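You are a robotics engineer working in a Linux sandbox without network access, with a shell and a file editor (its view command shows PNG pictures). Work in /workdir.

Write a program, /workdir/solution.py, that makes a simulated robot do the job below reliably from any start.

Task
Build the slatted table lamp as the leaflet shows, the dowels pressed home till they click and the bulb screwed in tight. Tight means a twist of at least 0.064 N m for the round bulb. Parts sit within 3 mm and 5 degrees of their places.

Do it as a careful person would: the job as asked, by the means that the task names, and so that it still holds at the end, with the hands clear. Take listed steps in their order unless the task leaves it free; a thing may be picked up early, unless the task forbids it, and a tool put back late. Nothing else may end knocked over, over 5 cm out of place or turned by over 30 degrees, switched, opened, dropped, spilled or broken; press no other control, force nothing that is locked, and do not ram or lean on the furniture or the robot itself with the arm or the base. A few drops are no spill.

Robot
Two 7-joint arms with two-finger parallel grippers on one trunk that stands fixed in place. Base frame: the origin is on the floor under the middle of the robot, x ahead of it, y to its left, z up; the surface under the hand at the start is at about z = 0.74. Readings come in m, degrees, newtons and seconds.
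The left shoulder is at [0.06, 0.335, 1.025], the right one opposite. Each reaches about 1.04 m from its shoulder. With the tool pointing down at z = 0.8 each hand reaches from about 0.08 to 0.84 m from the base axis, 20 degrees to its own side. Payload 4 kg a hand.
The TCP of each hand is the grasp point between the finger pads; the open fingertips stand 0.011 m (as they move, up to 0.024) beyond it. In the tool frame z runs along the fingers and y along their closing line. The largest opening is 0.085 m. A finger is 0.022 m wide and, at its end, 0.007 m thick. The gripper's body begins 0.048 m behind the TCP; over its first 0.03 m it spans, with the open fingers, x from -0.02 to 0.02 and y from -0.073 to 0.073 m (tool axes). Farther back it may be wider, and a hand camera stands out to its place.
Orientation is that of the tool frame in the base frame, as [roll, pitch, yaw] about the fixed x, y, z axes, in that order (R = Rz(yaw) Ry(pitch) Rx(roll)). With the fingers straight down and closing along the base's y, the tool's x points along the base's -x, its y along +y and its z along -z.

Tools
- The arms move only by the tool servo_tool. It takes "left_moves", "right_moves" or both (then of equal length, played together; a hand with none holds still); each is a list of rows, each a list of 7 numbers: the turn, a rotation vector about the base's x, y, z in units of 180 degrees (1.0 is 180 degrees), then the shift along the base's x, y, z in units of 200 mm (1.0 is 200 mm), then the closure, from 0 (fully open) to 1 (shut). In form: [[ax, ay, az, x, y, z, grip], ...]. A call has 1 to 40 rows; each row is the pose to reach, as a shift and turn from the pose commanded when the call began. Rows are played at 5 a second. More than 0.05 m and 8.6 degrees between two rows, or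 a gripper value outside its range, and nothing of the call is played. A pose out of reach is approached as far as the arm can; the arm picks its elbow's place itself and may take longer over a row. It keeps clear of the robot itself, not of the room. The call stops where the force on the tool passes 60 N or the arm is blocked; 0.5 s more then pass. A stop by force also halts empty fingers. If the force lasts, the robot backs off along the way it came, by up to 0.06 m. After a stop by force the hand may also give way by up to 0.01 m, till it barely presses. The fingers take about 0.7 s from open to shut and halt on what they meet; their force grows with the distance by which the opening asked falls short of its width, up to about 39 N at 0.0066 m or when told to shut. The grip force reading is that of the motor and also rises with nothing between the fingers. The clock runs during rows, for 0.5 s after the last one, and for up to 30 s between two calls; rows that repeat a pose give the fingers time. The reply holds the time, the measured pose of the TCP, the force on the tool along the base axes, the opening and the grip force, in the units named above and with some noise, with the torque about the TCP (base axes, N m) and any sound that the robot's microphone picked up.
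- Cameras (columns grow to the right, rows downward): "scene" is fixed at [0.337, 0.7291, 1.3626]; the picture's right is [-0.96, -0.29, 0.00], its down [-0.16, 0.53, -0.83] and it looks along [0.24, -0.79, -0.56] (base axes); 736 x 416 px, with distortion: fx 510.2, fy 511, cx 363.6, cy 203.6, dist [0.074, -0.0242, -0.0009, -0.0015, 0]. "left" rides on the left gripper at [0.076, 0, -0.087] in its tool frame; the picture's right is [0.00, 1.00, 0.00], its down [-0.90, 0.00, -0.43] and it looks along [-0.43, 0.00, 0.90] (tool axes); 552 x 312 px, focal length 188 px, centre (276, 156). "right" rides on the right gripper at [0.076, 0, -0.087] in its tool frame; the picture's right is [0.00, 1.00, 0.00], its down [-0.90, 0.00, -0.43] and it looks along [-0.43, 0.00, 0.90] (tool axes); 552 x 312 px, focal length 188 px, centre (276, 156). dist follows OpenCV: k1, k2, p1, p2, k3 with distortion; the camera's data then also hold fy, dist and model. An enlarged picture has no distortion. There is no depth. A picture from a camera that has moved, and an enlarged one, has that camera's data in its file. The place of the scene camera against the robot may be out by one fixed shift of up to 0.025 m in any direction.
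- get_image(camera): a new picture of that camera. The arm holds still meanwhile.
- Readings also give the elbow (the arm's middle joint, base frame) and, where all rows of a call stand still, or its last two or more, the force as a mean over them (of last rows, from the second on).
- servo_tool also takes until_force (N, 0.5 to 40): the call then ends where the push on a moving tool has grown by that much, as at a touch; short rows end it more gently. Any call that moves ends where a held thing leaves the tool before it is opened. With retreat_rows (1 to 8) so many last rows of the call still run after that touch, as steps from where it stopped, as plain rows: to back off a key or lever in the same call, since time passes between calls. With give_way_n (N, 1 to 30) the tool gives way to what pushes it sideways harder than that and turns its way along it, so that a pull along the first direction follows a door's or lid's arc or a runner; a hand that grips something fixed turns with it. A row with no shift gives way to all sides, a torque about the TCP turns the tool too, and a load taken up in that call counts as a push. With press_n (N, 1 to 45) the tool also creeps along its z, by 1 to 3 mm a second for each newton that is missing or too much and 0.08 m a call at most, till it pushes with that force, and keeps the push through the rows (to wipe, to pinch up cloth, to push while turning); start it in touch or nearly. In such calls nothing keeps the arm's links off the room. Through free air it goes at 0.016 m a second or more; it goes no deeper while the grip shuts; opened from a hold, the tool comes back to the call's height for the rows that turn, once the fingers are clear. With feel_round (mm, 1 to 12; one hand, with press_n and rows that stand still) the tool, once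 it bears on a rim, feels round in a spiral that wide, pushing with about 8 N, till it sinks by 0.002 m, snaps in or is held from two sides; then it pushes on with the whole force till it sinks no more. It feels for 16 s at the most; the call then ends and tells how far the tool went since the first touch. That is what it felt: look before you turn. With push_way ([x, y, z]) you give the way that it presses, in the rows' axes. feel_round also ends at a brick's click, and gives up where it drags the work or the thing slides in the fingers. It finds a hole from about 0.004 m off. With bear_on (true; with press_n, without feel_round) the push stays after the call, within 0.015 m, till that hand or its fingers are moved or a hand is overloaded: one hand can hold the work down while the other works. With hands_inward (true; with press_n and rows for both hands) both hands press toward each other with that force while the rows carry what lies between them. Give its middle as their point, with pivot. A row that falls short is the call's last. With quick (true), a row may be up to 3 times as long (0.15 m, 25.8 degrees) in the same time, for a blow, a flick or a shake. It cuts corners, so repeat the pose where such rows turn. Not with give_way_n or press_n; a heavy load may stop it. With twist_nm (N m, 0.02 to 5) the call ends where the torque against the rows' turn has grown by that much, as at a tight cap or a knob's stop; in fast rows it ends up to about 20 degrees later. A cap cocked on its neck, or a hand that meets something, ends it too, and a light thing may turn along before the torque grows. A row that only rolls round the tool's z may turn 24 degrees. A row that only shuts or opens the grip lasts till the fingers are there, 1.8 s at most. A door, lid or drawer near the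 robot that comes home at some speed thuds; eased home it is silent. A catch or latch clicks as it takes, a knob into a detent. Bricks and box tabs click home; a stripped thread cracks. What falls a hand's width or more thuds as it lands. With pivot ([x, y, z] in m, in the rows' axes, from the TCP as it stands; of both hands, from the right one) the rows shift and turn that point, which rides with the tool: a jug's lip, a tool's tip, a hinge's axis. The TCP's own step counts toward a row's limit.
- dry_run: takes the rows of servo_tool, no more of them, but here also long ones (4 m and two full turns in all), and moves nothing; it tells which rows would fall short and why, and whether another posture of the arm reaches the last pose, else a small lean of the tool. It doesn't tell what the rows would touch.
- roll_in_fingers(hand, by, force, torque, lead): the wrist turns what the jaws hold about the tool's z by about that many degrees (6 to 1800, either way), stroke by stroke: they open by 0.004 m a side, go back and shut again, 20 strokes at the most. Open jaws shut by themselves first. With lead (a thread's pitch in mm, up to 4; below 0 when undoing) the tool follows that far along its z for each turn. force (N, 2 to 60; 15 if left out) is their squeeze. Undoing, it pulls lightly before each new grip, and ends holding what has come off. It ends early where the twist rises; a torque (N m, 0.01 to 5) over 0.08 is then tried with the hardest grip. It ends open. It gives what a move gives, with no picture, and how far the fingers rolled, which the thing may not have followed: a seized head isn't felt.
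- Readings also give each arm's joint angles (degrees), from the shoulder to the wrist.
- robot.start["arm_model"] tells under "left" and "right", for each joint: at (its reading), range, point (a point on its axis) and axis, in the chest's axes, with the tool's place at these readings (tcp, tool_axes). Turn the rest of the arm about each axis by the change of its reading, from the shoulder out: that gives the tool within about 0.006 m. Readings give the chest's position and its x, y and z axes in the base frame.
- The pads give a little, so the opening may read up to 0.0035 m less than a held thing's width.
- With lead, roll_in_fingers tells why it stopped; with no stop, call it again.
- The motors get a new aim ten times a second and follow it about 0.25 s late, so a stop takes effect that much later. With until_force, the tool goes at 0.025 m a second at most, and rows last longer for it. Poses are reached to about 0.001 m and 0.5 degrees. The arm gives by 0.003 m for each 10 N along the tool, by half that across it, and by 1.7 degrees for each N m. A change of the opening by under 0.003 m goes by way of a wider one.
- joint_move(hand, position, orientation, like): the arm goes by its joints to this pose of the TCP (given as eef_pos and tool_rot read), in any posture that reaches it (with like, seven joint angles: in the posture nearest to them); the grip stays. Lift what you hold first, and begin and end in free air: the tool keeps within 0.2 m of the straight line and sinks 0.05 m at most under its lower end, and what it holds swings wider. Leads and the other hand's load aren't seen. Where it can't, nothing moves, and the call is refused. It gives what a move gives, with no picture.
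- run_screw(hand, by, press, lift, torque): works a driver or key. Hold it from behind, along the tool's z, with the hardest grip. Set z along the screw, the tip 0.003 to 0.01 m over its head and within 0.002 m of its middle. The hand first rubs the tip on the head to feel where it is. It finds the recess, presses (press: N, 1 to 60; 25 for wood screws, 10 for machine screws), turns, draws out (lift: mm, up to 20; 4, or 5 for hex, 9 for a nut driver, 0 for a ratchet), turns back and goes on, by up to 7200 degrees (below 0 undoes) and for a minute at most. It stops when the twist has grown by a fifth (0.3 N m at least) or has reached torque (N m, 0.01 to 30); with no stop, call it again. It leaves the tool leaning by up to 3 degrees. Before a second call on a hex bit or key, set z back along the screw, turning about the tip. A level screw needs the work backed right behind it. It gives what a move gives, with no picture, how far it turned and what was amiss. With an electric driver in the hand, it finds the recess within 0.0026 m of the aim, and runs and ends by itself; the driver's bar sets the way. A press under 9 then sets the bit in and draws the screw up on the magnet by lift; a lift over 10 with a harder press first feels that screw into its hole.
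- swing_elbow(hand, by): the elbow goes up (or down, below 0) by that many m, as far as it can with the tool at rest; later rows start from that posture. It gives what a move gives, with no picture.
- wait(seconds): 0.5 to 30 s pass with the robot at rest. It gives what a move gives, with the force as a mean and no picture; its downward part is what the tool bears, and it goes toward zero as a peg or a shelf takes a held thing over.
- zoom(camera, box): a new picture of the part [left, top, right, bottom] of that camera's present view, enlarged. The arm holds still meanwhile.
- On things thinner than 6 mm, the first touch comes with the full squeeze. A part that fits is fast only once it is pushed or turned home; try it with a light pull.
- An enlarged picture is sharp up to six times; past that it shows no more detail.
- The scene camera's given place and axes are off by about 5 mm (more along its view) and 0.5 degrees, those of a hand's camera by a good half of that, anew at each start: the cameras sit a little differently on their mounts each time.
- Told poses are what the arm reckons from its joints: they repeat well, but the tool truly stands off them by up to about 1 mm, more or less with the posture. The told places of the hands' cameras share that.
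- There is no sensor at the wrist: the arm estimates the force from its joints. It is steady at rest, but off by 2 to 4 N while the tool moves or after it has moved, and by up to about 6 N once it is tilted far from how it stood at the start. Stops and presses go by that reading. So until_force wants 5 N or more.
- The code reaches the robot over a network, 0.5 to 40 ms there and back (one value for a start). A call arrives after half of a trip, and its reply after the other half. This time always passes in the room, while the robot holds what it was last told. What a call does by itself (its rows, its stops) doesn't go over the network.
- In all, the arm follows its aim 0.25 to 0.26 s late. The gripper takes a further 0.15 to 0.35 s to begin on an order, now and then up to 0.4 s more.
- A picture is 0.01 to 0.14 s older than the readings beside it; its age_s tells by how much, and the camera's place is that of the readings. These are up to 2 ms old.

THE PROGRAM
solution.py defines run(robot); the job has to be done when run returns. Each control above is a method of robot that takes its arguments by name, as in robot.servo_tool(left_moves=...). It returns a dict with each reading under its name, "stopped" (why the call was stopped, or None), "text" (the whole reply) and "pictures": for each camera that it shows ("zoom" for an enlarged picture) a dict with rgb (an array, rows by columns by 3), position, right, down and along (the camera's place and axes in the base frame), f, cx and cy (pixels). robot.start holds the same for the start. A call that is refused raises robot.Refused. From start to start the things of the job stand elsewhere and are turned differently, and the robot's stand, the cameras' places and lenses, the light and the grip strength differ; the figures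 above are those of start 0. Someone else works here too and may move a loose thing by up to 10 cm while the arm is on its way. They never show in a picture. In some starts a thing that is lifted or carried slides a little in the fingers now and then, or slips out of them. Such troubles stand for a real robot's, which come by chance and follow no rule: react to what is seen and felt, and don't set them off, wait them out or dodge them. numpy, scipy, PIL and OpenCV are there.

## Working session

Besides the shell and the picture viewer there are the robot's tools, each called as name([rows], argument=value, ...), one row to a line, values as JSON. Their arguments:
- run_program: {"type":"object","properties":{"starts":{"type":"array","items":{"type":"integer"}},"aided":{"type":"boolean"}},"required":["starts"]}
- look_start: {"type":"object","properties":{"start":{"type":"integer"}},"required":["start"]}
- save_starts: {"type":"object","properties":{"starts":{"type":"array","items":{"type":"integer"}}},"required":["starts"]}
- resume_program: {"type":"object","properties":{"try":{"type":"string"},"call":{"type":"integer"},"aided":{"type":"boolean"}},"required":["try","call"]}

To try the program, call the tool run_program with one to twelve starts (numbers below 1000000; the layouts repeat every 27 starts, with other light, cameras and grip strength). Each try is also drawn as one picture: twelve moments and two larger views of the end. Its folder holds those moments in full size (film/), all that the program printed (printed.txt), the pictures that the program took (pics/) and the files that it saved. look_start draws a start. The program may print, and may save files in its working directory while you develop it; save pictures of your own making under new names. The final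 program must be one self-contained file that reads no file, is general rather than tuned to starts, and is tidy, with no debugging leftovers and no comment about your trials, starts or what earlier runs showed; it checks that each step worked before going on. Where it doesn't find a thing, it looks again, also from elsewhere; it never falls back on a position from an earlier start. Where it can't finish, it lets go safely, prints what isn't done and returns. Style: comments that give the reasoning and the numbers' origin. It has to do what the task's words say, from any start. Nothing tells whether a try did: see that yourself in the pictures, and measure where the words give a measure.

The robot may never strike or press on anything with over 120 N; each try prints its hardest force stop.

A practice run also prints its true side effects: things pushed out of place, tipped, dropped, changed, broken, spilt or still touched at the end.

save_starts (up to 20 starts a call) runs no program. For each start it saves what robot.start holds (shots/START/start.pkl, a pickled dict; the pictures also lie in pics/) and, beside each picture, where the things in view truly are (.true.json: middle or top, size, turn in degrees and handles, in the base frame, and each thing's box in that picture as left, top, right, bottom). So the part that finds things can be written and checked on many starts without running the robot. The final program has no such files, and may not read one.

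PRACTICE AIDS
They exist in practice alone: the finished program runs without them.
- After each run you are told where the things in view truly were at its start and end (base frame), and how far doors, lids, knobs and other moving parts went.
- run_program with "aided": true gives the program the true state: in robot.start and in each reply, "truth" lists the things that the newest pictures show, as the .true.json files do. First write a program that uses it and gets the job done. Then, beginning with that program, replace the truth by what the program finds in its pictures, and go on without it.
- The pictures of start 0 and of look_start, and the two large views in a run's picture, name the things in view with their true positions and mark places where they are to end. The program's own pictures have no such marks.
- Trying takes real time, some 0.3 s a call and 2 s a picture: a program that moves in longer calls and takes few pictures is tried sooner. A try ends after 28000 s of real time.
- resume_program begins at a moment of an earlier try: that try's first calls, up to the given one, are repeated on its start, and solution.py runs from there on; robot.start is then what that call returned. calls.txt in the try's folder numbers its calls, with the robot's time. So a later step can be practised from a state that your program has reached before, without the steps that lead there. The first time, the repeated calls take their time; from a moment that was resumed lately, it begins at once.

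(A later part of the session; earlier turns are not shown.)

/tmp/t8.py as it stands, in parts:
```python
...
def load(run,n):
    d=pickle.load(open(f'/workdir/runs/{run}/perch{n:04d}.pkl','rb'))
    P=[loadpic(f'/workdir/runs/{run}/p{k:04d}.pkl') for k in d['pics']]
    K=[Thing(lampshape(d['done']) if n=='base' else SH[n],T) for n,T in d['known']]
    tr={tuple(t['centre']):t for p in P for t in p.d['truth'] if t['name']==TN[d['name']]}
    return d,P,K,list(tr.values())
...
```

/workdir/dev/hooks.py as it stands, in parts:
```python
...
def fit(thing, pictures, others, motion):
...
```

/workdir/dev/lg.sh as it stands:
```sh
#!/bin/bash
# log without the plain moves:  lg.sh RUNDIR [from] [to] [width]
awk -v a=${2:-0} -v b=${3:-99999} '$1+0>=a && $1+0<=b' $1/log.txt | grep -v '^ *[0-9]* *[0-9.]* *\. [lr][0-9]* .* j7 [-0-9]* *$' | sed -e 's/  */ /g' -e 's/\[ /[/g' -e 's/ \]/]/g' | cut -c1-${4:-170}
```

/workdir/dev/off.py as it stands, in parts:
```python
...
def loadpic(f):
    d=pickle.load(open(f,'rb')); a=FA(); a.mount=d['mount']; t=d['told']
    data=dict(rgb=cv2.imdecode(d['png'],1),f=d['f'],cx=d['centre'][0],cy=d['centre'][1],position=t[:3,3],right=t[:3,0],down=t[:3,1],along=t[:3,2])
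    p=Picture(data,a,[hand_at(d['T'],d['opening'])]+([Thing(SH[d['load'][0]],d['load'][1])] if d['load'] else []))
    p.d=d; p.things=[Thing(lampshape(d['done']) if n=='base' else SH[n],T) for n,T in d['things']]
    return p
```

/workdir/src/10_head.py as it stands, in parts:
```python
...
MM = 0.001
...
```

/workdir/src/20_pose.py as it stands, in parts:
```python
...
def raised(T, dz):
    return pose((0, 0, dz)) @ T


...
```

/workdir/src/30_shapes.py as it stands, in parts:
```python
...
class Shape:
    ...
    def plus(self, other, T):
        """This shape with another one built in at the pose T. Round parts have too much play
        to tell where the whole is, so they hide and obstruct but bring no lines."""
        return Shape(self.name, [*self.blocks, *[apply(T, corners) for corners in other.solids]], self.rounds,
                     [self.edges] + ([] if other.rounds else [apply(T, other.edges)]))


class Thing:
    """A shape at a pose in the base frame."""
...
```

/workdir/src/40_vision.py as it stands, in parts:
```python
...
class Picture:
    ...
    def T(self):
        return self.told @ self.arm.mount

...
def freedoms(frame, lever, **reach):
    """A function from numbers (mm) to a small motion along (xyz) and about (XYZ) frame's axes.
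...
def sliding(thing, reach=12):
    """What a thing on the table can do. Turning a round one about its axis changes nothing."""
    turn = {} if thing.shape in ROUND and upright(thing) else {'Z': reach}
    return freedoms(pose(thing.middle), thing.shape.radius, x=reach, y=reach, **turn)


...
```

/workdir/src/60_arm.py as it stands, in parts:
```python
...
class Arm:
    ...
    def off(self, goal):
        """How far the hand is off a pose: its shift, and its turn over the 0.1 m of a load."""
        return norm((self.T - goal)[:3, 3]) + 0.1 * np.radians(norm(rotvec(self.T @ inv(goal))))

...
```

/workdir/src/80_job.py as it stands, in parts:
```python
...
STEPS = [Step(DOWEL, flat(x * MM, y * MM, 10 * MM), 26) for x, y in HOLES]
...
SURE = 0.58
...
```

View /tmp/m.png

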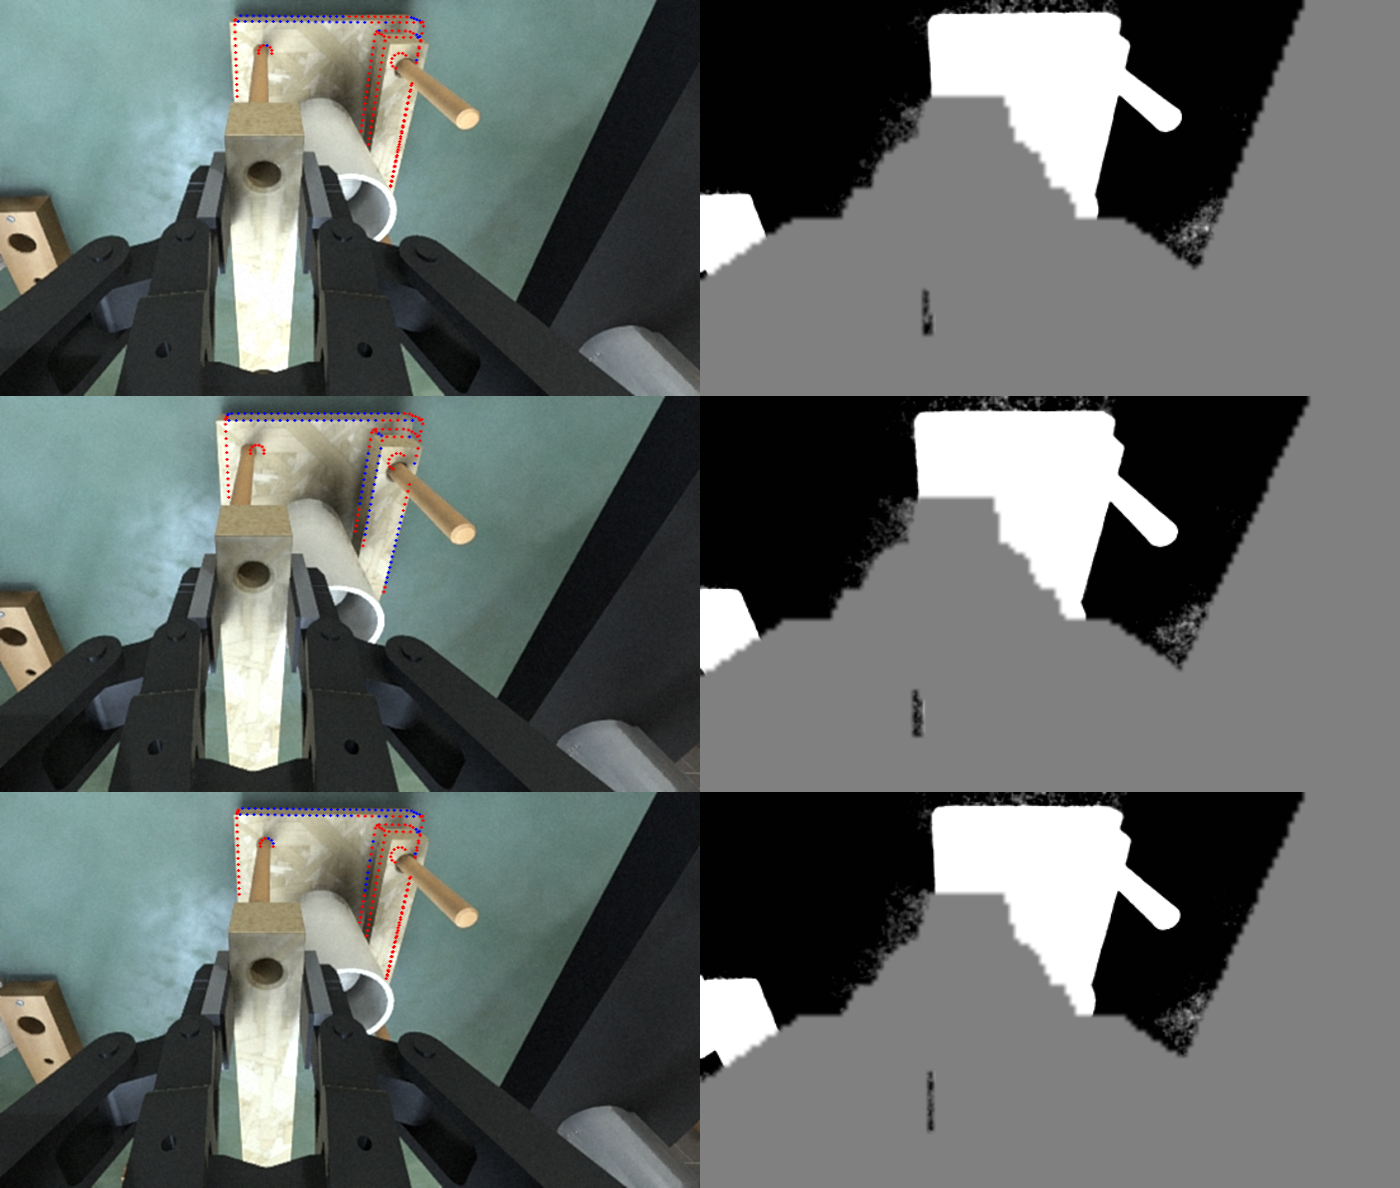

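```bash
cd /workdir && bash dev/lg.sh runs/015_start114 240 258 170 | grep -v measure_load | head -40; python3 - <<'E'
import pickle
for n in (273,278,292,313,329):
    d=pickle.load(open(f'/workdir/runs/015_start114/p{n:04d}.pkl','rb'))
    print(n,[(t['name'],t['centre'],t['tilt']) for t in d['truth'] if t['name']=='long slat' and abs(t['centre'][1]+0.02)<0.05])
E
```

```text
 240 571.0 FIT measure long slat share 1.00 n 118 moved [-0.2 -0.4 0.] [0. 0. 0.1] err [-0.5 -0.7 0.] yaw -0.5 tilt 0.0/0
 240 571.0 FIT measure long slat share 0.61 n 114 moved [-1. -0.8 0.] [-0. 0. 0.1] err [-1.3 -1.2 1.] yaw -0.5 tilt 90.0/0
 241 576.2 . l23u6 [502.1 147.3 818.] [-180. 0. -61.] F [-1.5 -0.7 1.8] w38.4 j1 10 j2 40 j7 22 
 242 576.2 FIT measure long slat share 1.00 n 116 moved [-0.2 0.1 0.] [0. 0. 0.] err [-0.7 -0.6 0.] yaw -0.5 tilt 0.0/0
 242 576.2 FIT measure long slat share 0.65 n 99 moved [-0.7 -0.8 0.] [0. 0. 0.] err [-1.2 -1.5 1.] yaw -0.5 tilt 90.0/0
 243 579.2 . l12u6 [502.3 147.4 768.5] [180. -0. -60.] F [0.5 -0.1 1.7] w38.4 j1 11 j2 45 j7 21 
 245 582.5 > insert long slat [0. -46. 26.]y180 0.0600
 248 587.5 FIT measure_lamp base share 0.99 n 114 moved [-0.3 0.1 0.] [0. 0. -0.1] err [-0.4 -0.7 -0.] yaw -0.2 tilt 0.0/0
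 248 587.5 FIT measure_lamp base share 0.99 n 114 moved [-0.3 0.1 -0.] [0. 0. -0.1] err [-0.4 -0.7 -0.] yaw -0.2 tilt 0.0/0
 249 589.2 . l5u6 [435. -74.2 915.6] [-180. 0. -90.] F [0.1 -1. 1.6] w24.0 j1 32 j2 42 j7 28 
 250 589.2 FIT measure_lamp base share 0.99 n 115 moved [-0. 0.1 0.] [0. 0. -0.] err [-0.5 -0.7 -0.] yaw -0.3 tilt 0.0/0
 250 589.2 FIT measure_lamp base share 0.99 n 115 moved [-0. 0.1 0.] [0. 0. -0.] err [-0.5 -0.7 -0.] yaw -0.3 tilt 0.0/0
 252 593.1 . l10u12 [435.1 -74.2 899.] [-180. 0. -90.] F [1.8 0.3 -1.3] w24.0 j1 32 j2 43 j7 28 
 253 598.6 . l25u12 [434.8 -73.9 832.] [-180. 0. -90.] F [-0.1 -0.9 0.8] w24.0 j1 32 j2 48 j7 25 
 253 598.6 > release
 255 601.4 > lose long slat[434. -20. 815.]
 255 601.4 > inspect long slat
 258 604.7 FIT inspect base share 0.90 n 192 moved [-0.1 -0.1 0.] [0. 0. -0.] err [-0.5 -0.7 -0.] yaw -0.3 tilt 0.0/0
 258 604.7 FIT inspect long slat share 0.77 n 77 moved [0.3 0.1 0.] [0.1 0. 0.3] err [-0.2 -0.4 -12.] yaw 0.0 tilt 0.1/4
 258 604.7 FIT inspect long slat share 0.90 n 77 moved [-0.1 0.2 -7.] [-0.5 -0. -0.1] err [-0.7 -0.4 -3.] yaw -0.4 tilt 0.5/4
 258 604.7 FIT inspect long slat share 0.79 n 76 moved [-0.1 0.6 -28.1] [-0.1 -0. -0.2] err [-0.7 0.1 5.9] yaw -0.5 tilt 0.1/4
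 258 604.7 FIT inspect long slat share 0.38 n 79 moved [-0.9 0.5 18.] [-0.1 -0.1 -0.] err [-1.4 -0.1 82.] yaw -0.3 tilt 0.2/4
 258 604.7 FIT inspect long slat share 0.49 n 87 moved [-0.3 0.8 -4.5] [-0. -0.1 0.1] err [-0.9 0.3 89.5] yaw -0.2 tilt 0.1/4
 258 604.7 < inspect 0.0000 cpu 0.2
 258 604.7 ===== STEP 7 long slat
 258 604.7 > bring long slat
 258 604.7 > seek_strays
 258 604.7 > pick left long slat at [694.3 99.8 751.] grip [-54. 0. 28.2] lean 0/0 yaw -92/-90 spare 14
273 [('long slat', [0.435, -0.019, 0.789], 4), ('long slat', [0.522, -0.02, 0.896], 4)]
278 [('long slat', [0.435, -0.019, 0.789], 4), ('long slat', [0.526, -0.02, 0.907], 4)]
292 [('long slat', [0.435, -0.019, 0.789], 4), ('long slat', [0.523, -0.02, 0.9], 1)]
313 [('long slat', [0.435, -0.019, 0.777], 0), ('long slat', [0.527, -0.02, 0.807], 3)]
329 [('long slat', [0.435, -0.019, 0.777], 0), ('long slat', [0.527, -0.02, 0.777], 0)]
```

```bash
cd /workdir && python3 - <<'E'
import glob,re,collections
seat={5:818,6:777,7:777,8:799,9:799,10:821,11:821,12:843,13:843,14:863}
D=collections.defaultdict(list); P=collections.defaultdict(list)
for f in sorted(glob.glob('runs/01[45]_*/log.txt')):
    step=None; rel=False; want=False
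    for l in open(f):
        m=re.search(r'===== STEP (\d+)',l)
        if m: step=int(m[1])
        if '> release' in l: rel=True
        elif rel and '> lose' in l and step in seat:
            z=float(re.findall(r'[-\d.]+',l.split('[')[1])[2]); D[step].append(int(z-seat[step])); rel=False; want=True
        elif '> ' in l and '> inspect' not in l: rel=False
        if want and 'FIT inspect' in l and 'base' not in l:
            m=re.search(r'err \[(.*?)\]',l); 
            if m: P[step].append(int(-float(m[1].split()[2])))
            want=False
for s in sorted(D): print(s,sorted(D[s]),'| proud',[p for p in P[s] if abs(p)>1])
E
cat src/60_arm.py src/70_plan.py
```

```text
5 [0, 0, 0, 0, 0, 0, 0, 0, 0, 0, 0, 0, 0, 1, 1, 1, 1] | proud []
6 [36, 37, 37, 37, 37, 37, 37, 37, 37, 37, 37, 37, 37, 37, 38, 38, 38, 38, 38] | proud [11, 12]
7 [37, 37, 37, 37, 37, 37, 37, 37, 37, 37, 37, 37, 38, 38, 38, 38, 38, 38, 78] | proud [24, 85, 31, 33, 31, 32, 30, 29, 29]
8 [33, 33, 33, 33, 33, 33, 33, 34, 34, 34, 34, 34, 34, 35] | proud []
9 [33, 33, 33, 33, 34, 34, 34, 34, 34, 34, 34, 34, 34, 38, 62] | proud [64]
10 [0, 0, 0, 7, 16, 16, 16, 16, 16, 16, 16, 17, 17, 17, 18] | proud [14, 15]
11 [2, 6, 7, 7, 8, 8, 16, 16, 16, 16, 16, 16, 17, 17, 18] | proud []
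12 [-1, -1, 0, 0, 0, 0, 0, 0, 0, 0, 0, 0, 0, 0, 0] | proud []
13 [-1, 0, 0, 0, 0, 0, 0, 0, 0, 0, 0, 1, 1, 1] | proud []
14 [0, 0, 0, 0, 0, 0, 0, 0, 0, 0, 0, 0, 1, 1] | proud []
# ---------------------------------------------------------------- one arm

WRIST = 0.3095      # from the wrist's centre to the TCP, by the arm model
REACH = 0.72        # from shoulder to wrist; the arm is straight at 0.735
SAFE = TABLE + 0.16     # 20 mm over the dowels' tips, the highest point of the work
TOUCH = 6           # N; the force estimate wanders by up to 4 N on the move
WIDE = 0.085        # the largest opening


class Trouble(Exception):
    """Something went otherwise than planned; a new look and a new try may mend it."""


class Arm:
    """An arm with its gripper and camera. load is the thing held, grasp its pose in the hand."""

    def __init__(self, robot, readings, name):
        self.robot, self.readings, self.name = robot, readings, name
        self.side = 1 if name == 'left' else -1
        self.shoulder = np.array([0.06, self.side * 0.335, 1.025])
        self.closure, self.heard = 0.0, ''
        self.load = self.grasp = self.width = None
        self.mount = np.eye(4)
        self.first = Picture(readings['pictures'][name], self, [])
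        self.lens = inv(self.T) @ self.first.told

    @property
    def T(self):
        T = pose(self.readings[self.name + '_eef_pos'])
        T[:3, :3] = Rotation.from_euler('xyz', self.readings[self.name + '_tool_rot'], True).as_matrix()
        return T

    @property
    def opening(self):
        return np.clip(self.readings[self.name + '_grip_width'], 0, WIDE)

    def call(self, tool, **arguments):
        """Use one of the robot's tools, and keep track of the load and of what was heard."""
        reply = getattr(self.robot, tool)(**arguments)
        self.readings.update(reply)
        self.heard += ''.join(line for line in reply['text'].splitlines() if line.startswith('heard'))
        if self.load:
            self.load.T = self.T @ self.grasp
            if self.slipped:
                raise Trouble(f'the {self.load.name} slipped out of the fingers')
        return reply

    @property
    def slipped(self):
        return self.opening < self.width - 5 * MM

    # Reach

    def wrist(self, T):
        return T[..., :3, 3] - WRIST * T[..., :3, 2] - self.shoulder

    def easy_yaw(self, T):
        """The tool's yaw at which the last joint is at zero; the elbow's swing adds 20 degrees."""
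        return heading(self.wrist(T)) - 20 * self.side

    def strain(self, T, rise, most_lean):
        """How awkward an array of tool poses is; infinite where the arm can't rise from one."""
        wrist = self.wrist(T)
        reach = np.maximum(norm(wrist, axis=-1), norm(wrist + rise * UP, axis=-1))
        twist = np.abs(wrap(tool_yaw(T) - self.easy_yaw(T)))
        lean = np.degrees(np.arccos(np.clip(-T[..., 2, 2], -1, 1)))
        across = 0.335 - self.side * T[..., 1, 3]
        near = norm(wrist[..., :2], axis=-1)
        # The last joint ends at 175 degrees; the trunk and the parked arm need room too. With
        # the wrist nearer than 0.26 m, the upper arm would have to swing through the vertical.
        possible = ((reach < REACH) & (near > 0.26) & (twist < 140) & (lean < most_lean)
                    & (wrist[..., 0] > 0.15) & (across < 0.56))
        cramp = np.maximum(reach - 0.66, 0) + np.maximum(0.34 - near, 0)
        cost = (lean / 20) ** 2 + (twist / 170) ** 2 + (cramp / 0.08) ** 2
        return np.where(possible, cost + np.abs(across), np.inf)

    def lifted(self, T, height):
        """T, raised till hand and load clear a height, and leaned as far as the reach demands."""
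        body = hand_at(np.eye(4), self.opening).corners
        if self.load:
            body = np.vstack([body, apply(self.grasp, self.load.shape.corners)])
        for _ in range(120):
            T = raised(T, max(0, height - apply(T, body)[:, 2].min()))
            if norm(self.wrist(T)) < REACH:
                break
            T = pose(T[:3, 3], 0.5 * unit(np.cross(T[:3, 2], self.wrist(T)))) @ pose(-T[:3, 3]) @ T
        return T

    # Motion

    def play(self, poses, **options):
        """Send poses as rows, the last one thrice so that the arm settles. Tells why it stopped."""
        poses, start = [*poses, poses[-1], poses[-1]], self.T
        while poses:
            some, poses = poses[:40], poses[40:]
            rows = [[*rotvec(T @ inv(start)) / 180, *(T - start)[:3, 3] / 0.2, self.closure] for T in some]
            stopped = self.call('servo_tool', **{self.name + '_moves': np.array(rows).tolist()}, **options)['stopped']
            if stopped and 'left the tool' in stopped and self.load:
                self.call('wait', seconds=1)
            if stopped:
                return stopped
            start = some[-1]
        return None

    def off(self, goal):
        """How far the hand is off a pose: its shift, and its turn over the 0.1 m of a load."""
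        return norm((self.T - goal)[:3, 3]) + 0.1 * np.radians(norm(rotvec(self.T @ inv(goal))))

    def glide(self, goal, turn=None, height=None):
        """Go in free air, gently at both ends; turn is the change of yaw if not the shortest."""
        if self.off(goal) < 4 * MM and abs(turn or 0) < 180:
            return
        start = self.T
        way, lean = (goal - start)[:3, 3], tool_lean(goal) - tool_lean(start)
        turn = wrap(tool_yaw(goal) - tool_yaw(start)) if turn is None else turn
        # The middle rows are 1.5 times the mean, and must keep under 0.05 m and 8.6 degrees.
        effort = max(norm(way) / 0.042, (abs(turn) + norm(lean)) / 7.5)
        steps = np.linspace(0, 1, int(1.5 * effort) + 3)[1:]
        poses = [tool_pose(start[:3, 3] + s * way, tool_yaw(start) + s * turn, tool_lean(start) + s * lean)
                 for s in steps * steps * (3 - 2 * steps)]
        if self.play(poses if height is None else [self.lifted(T, height) for T in poses]):
            raise Trouble(f'the {self.name} arm was stopped on its way')
        if self.off(goal) > 0.02:
            raise Trouble(f'the {self.name} arm fell short of a pose')

    def settle(self, goal):
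        """Glide to a pose, take out the millimetre that the arm leaves, and check that it is there."""
        self.glide(goal)
        for _ in range(2):
            if 1.3 * MM < self.off(goal) < 9 * MM:
                self.play([goal])
        if self.off(goal) > 4 * MM:
            raise Trouble(f'the {self.name} arm fell short of a pose')

    def feel(self, goal, force=TOUCH, step=5 * MM):
        """Go slowly in a straight line; tells whether the hand got there without a touch."""
        start = self.T
        way, turn = (goal - start)[:3, 3], rotvec(goal @ inv(start))
        steps = np.linspace(0, 1, int(max(norm(way) / step, norm(turn) / 3)) + 2)[1:]
        if self.play([pose(start[:3, 3] + s * way, s * turn) @ pose(-start[:3, 3]) @ start
                      for s in steps], until_force=force):
            return False
        # Held up by less than that force, the arm still aims at the goal: take the push off.
        short = (self.T - goal)[:3, 3]
        if norm(short) > 3 * MM:
            self.play([pose(short * min(1, 0.04 / norm(short))) @ self.T])
        return norm(short) <= 3 * MM

    def travel(self, goal, height=SAFE):
        """Rise to clear a height, and cross over to above goal, turning the way that the wrist can."""
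        start, end = self.lifted(self.T, height), self.lifted(goal, height)
        self.glide(start)
        # A load swings wide as it turns, so it crosses well in front of the leaflet.
        front = 0.66 if self.load and norm((end - start)[:2, 3]) > 0.1 else np.inf
        near_start, near_end = (pose(X * min(0, front - T[0, 3])) @ T for T in (start, end))
        self.glide(near_start)
        about = self.easy_yaw(self.T) - self.side * self.readings[self.name + '_joint angles'][6]
        now = about + wrap(tool_yaw(self.T) - about)
        then = self.easy_yaw(end) + wrap(tool_yaw(end) - self.easy_yaw(end))
        self.glide(near_end, then - now, height)
        self.glide(end)

    @property
    def wound_up(self):
        """The shoulder reaches each place in two ways, with its second joint bent to either side;
        only with that joint above zero does the first one's range serve the whole table."""
        first, second = self.readings[self.name + '_joint angles'][:2]
        return second < 0 or abs(first) > 110

    def park(self):
        """Go out of the other arm's way, and unwind the shoulder there if need be."""
        self.travel(tool_pose((0.4, self.side * 0.52, 1.03), 0))
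        if self.wound_up:
            self.call('joint_move', hand=self.name, position=self.T[:3, 3].tolist(), orientation=[180, 0, 0],
                      like=[-50 * self.side, 15, 25 * self.side, 100, 0, 65, -25 * self.side])

    def fingers(self, opening):
        """Set the opening; 0 is the full grip."""
        self.closure = 1 - min(opening, WIDE) / WIDE
        if self.play([self.T]):         # a slip may be reported only now, which ends the call
            self.play([self.T])

    def let_go(self):
        """Open by 3.5 mm a side: enough to come free, and little enough for the room at hand."""
        self.load = None
        self.fingers(self.width + 7 * MM)

    # Camera

    def photo(self, points=None):
        """A wide picture, or one enlarged (six times at most) to show the points and 12 mm more."""
        if points is None:
            data = self.call('get_image', camera=self.name)['pictures'][self.name]
        else:
            size = self.first.size
            points = np.vstack([points + 12 * MM * side for side in (X, -X, Y, -Y)])
            pixels = self.first.project(points, self.T @ self.lens @ self.mount).clip(0, size)
            low, high = pixels.min(0), pixels.max(0)
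            half = size * max(*(high - low) / size, 1 / 6) / 2
            middle = np.clip((low + high) / 2, half, size - half)
            data = self.call('zoom', camera=self.name, box=np.r_[middle - half, middle + half].tolist())
            data = data['pictures']['zoom']
        held = [Thing(self.load.shape, self.load.T)] if self.load else []
        return Picture(data, self, [hand_at(self.T, self.opening), *held])

    def look_at(self, spot, height, yaw):
        """Hold the camera at a height over the table, with a spot in the clear part of its view.

        Far spots are seen from the front, which spares the reach and shows the dowels apart.
        """
        T = tool_pose((*spot[:2], TABLE + height), yaw, -Y * np.interp(spot[0], (0.55, 0.78), (0, 20)))
        for _ in range(3):
            # Between the picture's top and the fingertips, the middle lies 7 degrees inward.
            sight = T[:3, :3] @ (-0.12, 0, 1)
            T[:3, 3] = (*spot[:2], TABLE) + sight * height / sight[2] - T[:3, :3] @ self.lens[:3, 3]
            T = self.lifted(T, SAFE)
        self.travel(T)


# ---------------------------------------------------------------- choosing a grasp

PAD = 12 * MM       # how far behind the fingertips the gripped point lies


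def slat_grips(offsets):
    return [((side * x, 0, 11), axis, width, cost) for x, cost in offsets for side in {1, -1 if x else 1}
            for axis, width in ((Y, 24), (UP, 22))]


# Per part: the point gripped (mm), the axis gripped along (None: any across a round part), the
# width (mm) and a cost. A long slat is best held off its middle, or the knuckles meet the shade.
GRIPS = {
    'base': [((0, 0, 48), None, 34, 0)],
    'dowel': [((0, 0, z), None, 10, cost) for z, cost in ((19, 0), (111, 0), (42, 2), (88, 2), (65, 3))],
    'bulb': [((0, 0, 48), None, 40, 0)],
    'tube shade': [((0, 0, z), None, 56, 0) for z in (16, 88)],
    'long slat': slat_grips([(42, 0), (54, 0.4), (30, 0.6), (0, 0.8), (68, 1.5)]),
    'short slat': slat_grips([(0, 0), (15, 0.3), (30, 0.6), (48, 1.5)]),
    'frame': [((68 * side, y, 9), X, 28, abs(y) / 40) for side in (-1, 1) for y in (0, -18, 18)]
             + [((x, 48 * side, 9), Y, 28, 1) for side in (-1, 1) for x in (0, -36, 36)],
}

# hand: the tool's pose in the part's frame; held: the part's pose in the hand once gripped.
Grasp = namedtuple('Grasp', 'hand held width cost')
Plan = namedtuple('Plan', 'arm thing grasp spare goal')


def grasps(thing, rolled):
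    """All ways to take a thing as it rests now.

    Where rolled is allowed, flat pads may be askew to flat faces to gain reach. The part may
    or may not then turn square with them, which will do for moving it but not for fitting it.
    """
    top = thing.corners[:, 2].max()
    # A slat on its end is taken by the very fingertips, or they would meet the table before it lies.
    depth = 0 if thing.shape in (LONG, SHORT) and abs(thing.T[2, 0]) > 0.9 else PAD
    for point, axis, width, cost in GRIPS[thing.name]:
        point, width = apply(thing.T, MM * np.array(point)), MM * width
        closing = np.cross(thing.T[:3, 2], UP) if axis is None else thing.T[:3, :3] @ axis
        # What a perched part rests on may lie right under the fingers. They keep 3.5 mm above
        # that, but must all but touch it to get under the middle of a lying dowel.
        floor = max(TABLE, point[2] - width / 2) if perched(thing) else TABLE
        floor += (0.5 if thing.shape is DOWEL else 3.5) * MM
        if (point[2] < top - 0.03 and (upright(thing) or not depth)) or abs(closing[2]) > 0.72:
            continue
        if norm(closing) < 0.05:
            sides = [tool_pose(point, yaw) for yaw in range(0, 360, 15)]
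        else:
            sides = [pose(point, swing(closing * (1, 1, 0), closing)) @ tool_pose((0, 0, 0), heading(closing) + turn)
                     for turn in (-90, 90)]
        fingers = np.vstack([gripper(round(width / MM) + more).corners for more in (0, 14)])
        for side, pitch, roll in product(sides, (0, -10, 10, -20, 20, -35, 35, -45, 45, -55, 55),
                                         (0, -8, 8, -16, 16) if rolled and axis is not None else (0,)):
            square = side @ turned('y', pitch)
            T = backed(square @ turned('x', roll), fingertip(width) - depth)
            rise = max(0, floor - apply(T, fingers)[:, 2].min())
            if rise < PAD:
                held = pose(apply(inv(raised(T, rise)), point) * (1, 0, 1)) @ inv(square) @ thing.T
                # The camera sees no farther out than 14 degrees, and should see the part's end.
                corners = apply(held, thing.shape.corners) - (0.076, 0, -0.087)
                blind = thing.name != 'base' and (corners[:, 0] > 0.2 * corners[:, 2]).any()
                yield Grasp(inv(thing.T) @ raised(T, rise), held, width, cost + abs(roll) / 4 + blind)


def flips(shape):
    """Bulb and base have a right way up; the other parts are the same turned over."""
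    over = pose(2 * shape.middle) @ turned('x', 180)
    return [np.eye(4)] if shape.name in ('base', 'bulb') else [np.eye(4), over]


def least_drop(T, width, obstacles, most):
    """How far above T the hand must stay to open clear of the obstacles; None if over most."""
    def free(drop):
        hand = hand_at(raised(T, drop), width + 7 * MM)
        return hand.corners[:, 2].min() > TABLE and gap(hand, obstacles) > 1 * MM

    if free(0):
        return 0.0
    if most == 0 or not free(most):
        return None
    low, high = 0.0, most
    while high - low > 1.5 * MM:
        middle = (low + high) / 2
        low, high = (low, middle) if free(middle) else (middle, high)
    return high


def plan(arms, thing, goals, others, clutter, spare, rise=0.03, drop=0.0, lean=58, rolled=False):
    """The easiest way to carry a thing to one of the goal poses, or None.

    The fingers come down spare wider than the thing. At the goal the hand must be able to
    rise by rise, may let go drop too high, and leans by less than lean.
    """
    options = list(grasps(thing, rolled))
    if not options:
        return None
    goals = np.array([goal @ flip for goal in goals for flip in flips(thing.shape)])
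    picks = thing.T @ np.array([grasp.hand for grasp in options])
    places = goals @ inv(np.array([grasp.held for grasp in options]))[:, None]
    costs = np.array([(arm.strain(picks, 0.03, 58) + [grasp.cost for grasp in options])[:, None]
                      + arm.strain(places, rise, lean) for arm in arms])

    @lru_cache(None)
    def can_pick(i):
        hand = hand_at(picks[i], options[i].width + spare)
        return min(gap(hand, [thing, *others]), hand.distance(clutter)) > spare / 2 - 4 * MM

    tries = 0
    for a, i, j in zip(*np.unravel_index(costs.argsort(axis=None), costs.shape)):
        if costs[a, i, j] == np.inf or tries > 150:
            break
        if can_pick(i):
            tries += 1
            if least_drop(places[i, j], options[i].width, others, drop) is not None:
                return Plan(arms[a], thing, options[i], spare, goals[j])
    return None
```

```bash
cd /workdir && cat > /tmp/i2.py <<'E'
exec(open('/workdir/dev/off.py').read())
import re
rows=[]
for f in sorted(glob.glob('/workdir/runs/01[45]_*/p0*.pkl')):
    d=pickle.load(open(f,'rb'))
    if d['who']!='inspect' or d['done']<5 or not d['truth']: continue
    p=loadpic(f); step=STEPS[d['done']]
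    lamp=[t for t in p.things if t.name=='base'][0]; others=[t for t in p.things if t is not lamp]
    whole=Thing(lamp.shape.plus(step.shape,step.place),lamp.T)
    found=fit(whole,[p],others,sliding(whole,6))
    if found.share>SURE: lamp.T=found.T
    part=Thing(step.shape,lamp.T@step.place); mid=part.middle
    nm={'frame':'lamp frame'}.get(step.shape.name,step.shape.name)
    ts=[t for t in d['truth'] if t['name']==nm and norm(np.array(t['centre'][:2])-mid[:2])<0.01 and t['centre'][2]>mid[2]-0.005]
    true=(ts[0]['centre'][2]-mid[2])*1000 if ts else np.nan
    fits=[]
    for rise,reach,tilt in [(0,0.1,1.5)]+[(r,10,7) for r in range(14,step.entry+12-round(step.place[2,3]/MM),18)]:
        part.T=raised(lamp.T@step.place,rise*MM)
        g=fit(part,[p],p.things,freedoms(part.T,part.shape.radius,x=1.5,y=1.5,z=reach,X=1.5,Y=tilt,Z=1.5))
        fits.append((g.share,(g.T-lamp.T@step.place)[2,3]*1000,g.count))
    hi=[x for x in fits[1:] if x[1]>4]
    b=max(hi) if hi else (0,0,0)
    rows.append((d['done'],true,fits[0][0],b[0],b[1],f))
pickle.dump(rows,open('/tmp/i2.pkl','wb'))
for s in range(5,15):
    R=[r for r in rows if r[0]==s]
    print(s,'seated',sorted({round(r[3]-r[2],2) for r in R if abs(r[1])<3})[-8:],'min share',min([r[2] for r in R if abs(r[1])<3]).round(2))
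    print('   proud',[(round(r[1]),round(r[2],2),round(r[3],2),round(r[4])) for r in R if r[1]>=3], 'absent',[(round(r[2],2),round(r[3],2)) for r in R if np.isnan(r[1])])
E
time python3 /tmp/i2.py | sed 's/np.float64//g'
```

```text
5 seated [(-0.42), (-0.41), (-0.39), (-0.38), (-0.37), (-0.36), (-0.19), (-0.1)] min share 0.84
   proud [] absent []
6 seated [(-0.32), (-0.31), (-0.3), (-0.29), (-0.28), (-0.25), (-0.24), (-0.22)] min share 0.77
   proud [(11, (0.92), (0.95), 8), (12, (0.77), (0.9), 11)] absent []
7 seated [(-0.12), (-0.02), (-0.01), (0.0), (0.01), (0.02), (0.05), (0.19)] min share 0.7
   proud [(24, (0.48), (0.9), 21), (85, (0.08), (0.89), 87), (85, (0.08), (0.9), 87), (85, (0.06), (0.89), 87), (85, (0.08), (0.91), 86), (85, (0.06), (0.9), 87), (85, (0.08), (0.9), 87), (85, (0.09), (0.89), 87), (85, (0.08), (0.9), 87), (85, (0.08), (0.87), 87), (85, (0.08), (0.89), 87), (85, (0.08), (0.91), 87), (85, (0.08), (0.9), 87), (85, (0.08), (0.91), 87), (85, (0.08), (0.91), 87), (85, (0.08), (0.87), 87), (85, (0.05), (0.89), 87), (85, (0.06), (0.91), 87), (85, (0.08), (0.91), 87), (31, (0.36), (0.78), 28), (33, (0.34), (0.77), 37), (31, (0.51), (0.85), 31), (32, (0.43), (0.78), 31), (30, (0.4), (0.74), 26), (29, (0.19), (0.73), 26), (29, (0.45), (0.79), 26)] absent [((0.0), (0.53)), ((0.05), (0.44))]
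8 seated [(-0.39), (-0.38), (-0.36), (-0.34), (-0.33), (-0.31), (-0.22), (-0.2)] min share 0.96
   proud [] absent [((0.03), (0.54)), ((0.17), (0.42))]
9 seated [(-0.36), (-0.34), (-0.32), (-0.31), (-0.3), (-0.27), (-0.12), (-0.06)] min share 0.97
   proud [(64, (0.0), (0.99), 58)] absent [((0.12), (0.4)), ((0.2), (0.3))]
10 seated [(-0.26), (-0.23), (-0.19), (-0.17), (-0.01), (0.04), (0.05), (0.1)] min share 0.86
   proud [(14, (0.44), (0.91), 15), (15, (0.47), (0.96), 14)] absent [((0.12), (0.55)), ((0.31), (0.51))]
11 seated [(-0.33), (-0.32), (-0.3), (-0.29), (-0.28), (-0.24), (-0.2), (-0.16)] min share 0.87
   proud [] absent [((0.21), (0.64))]
12 seated [(-0.2), (-0.19), (-0.17), (-0.16), (-0.14), (-0.13), (-0.12), (-0.09)] min share 0.94
   proud [] absent []
13 seated [(-0.16), (-0.15), (-0.14), (-0.12), (-0.11), (-0.1), (-0.08), (-0.07)] min share 0.93
   proud [] absent [((0.56), (0.59)), ((0.79), (0.54)), ((0.76), (0.47))]
14 seated [(-0.58), (-0.57), (-0.56), (-0.55), (-0.54), (-0.52), (-0.51), (-0.44)] min share 0.91
   proud [] absent [((0.09), (0.12)), ((0.2), (0.29))]
real	4m2.280s
user	4m13.536s
sys	0m1.505s
```

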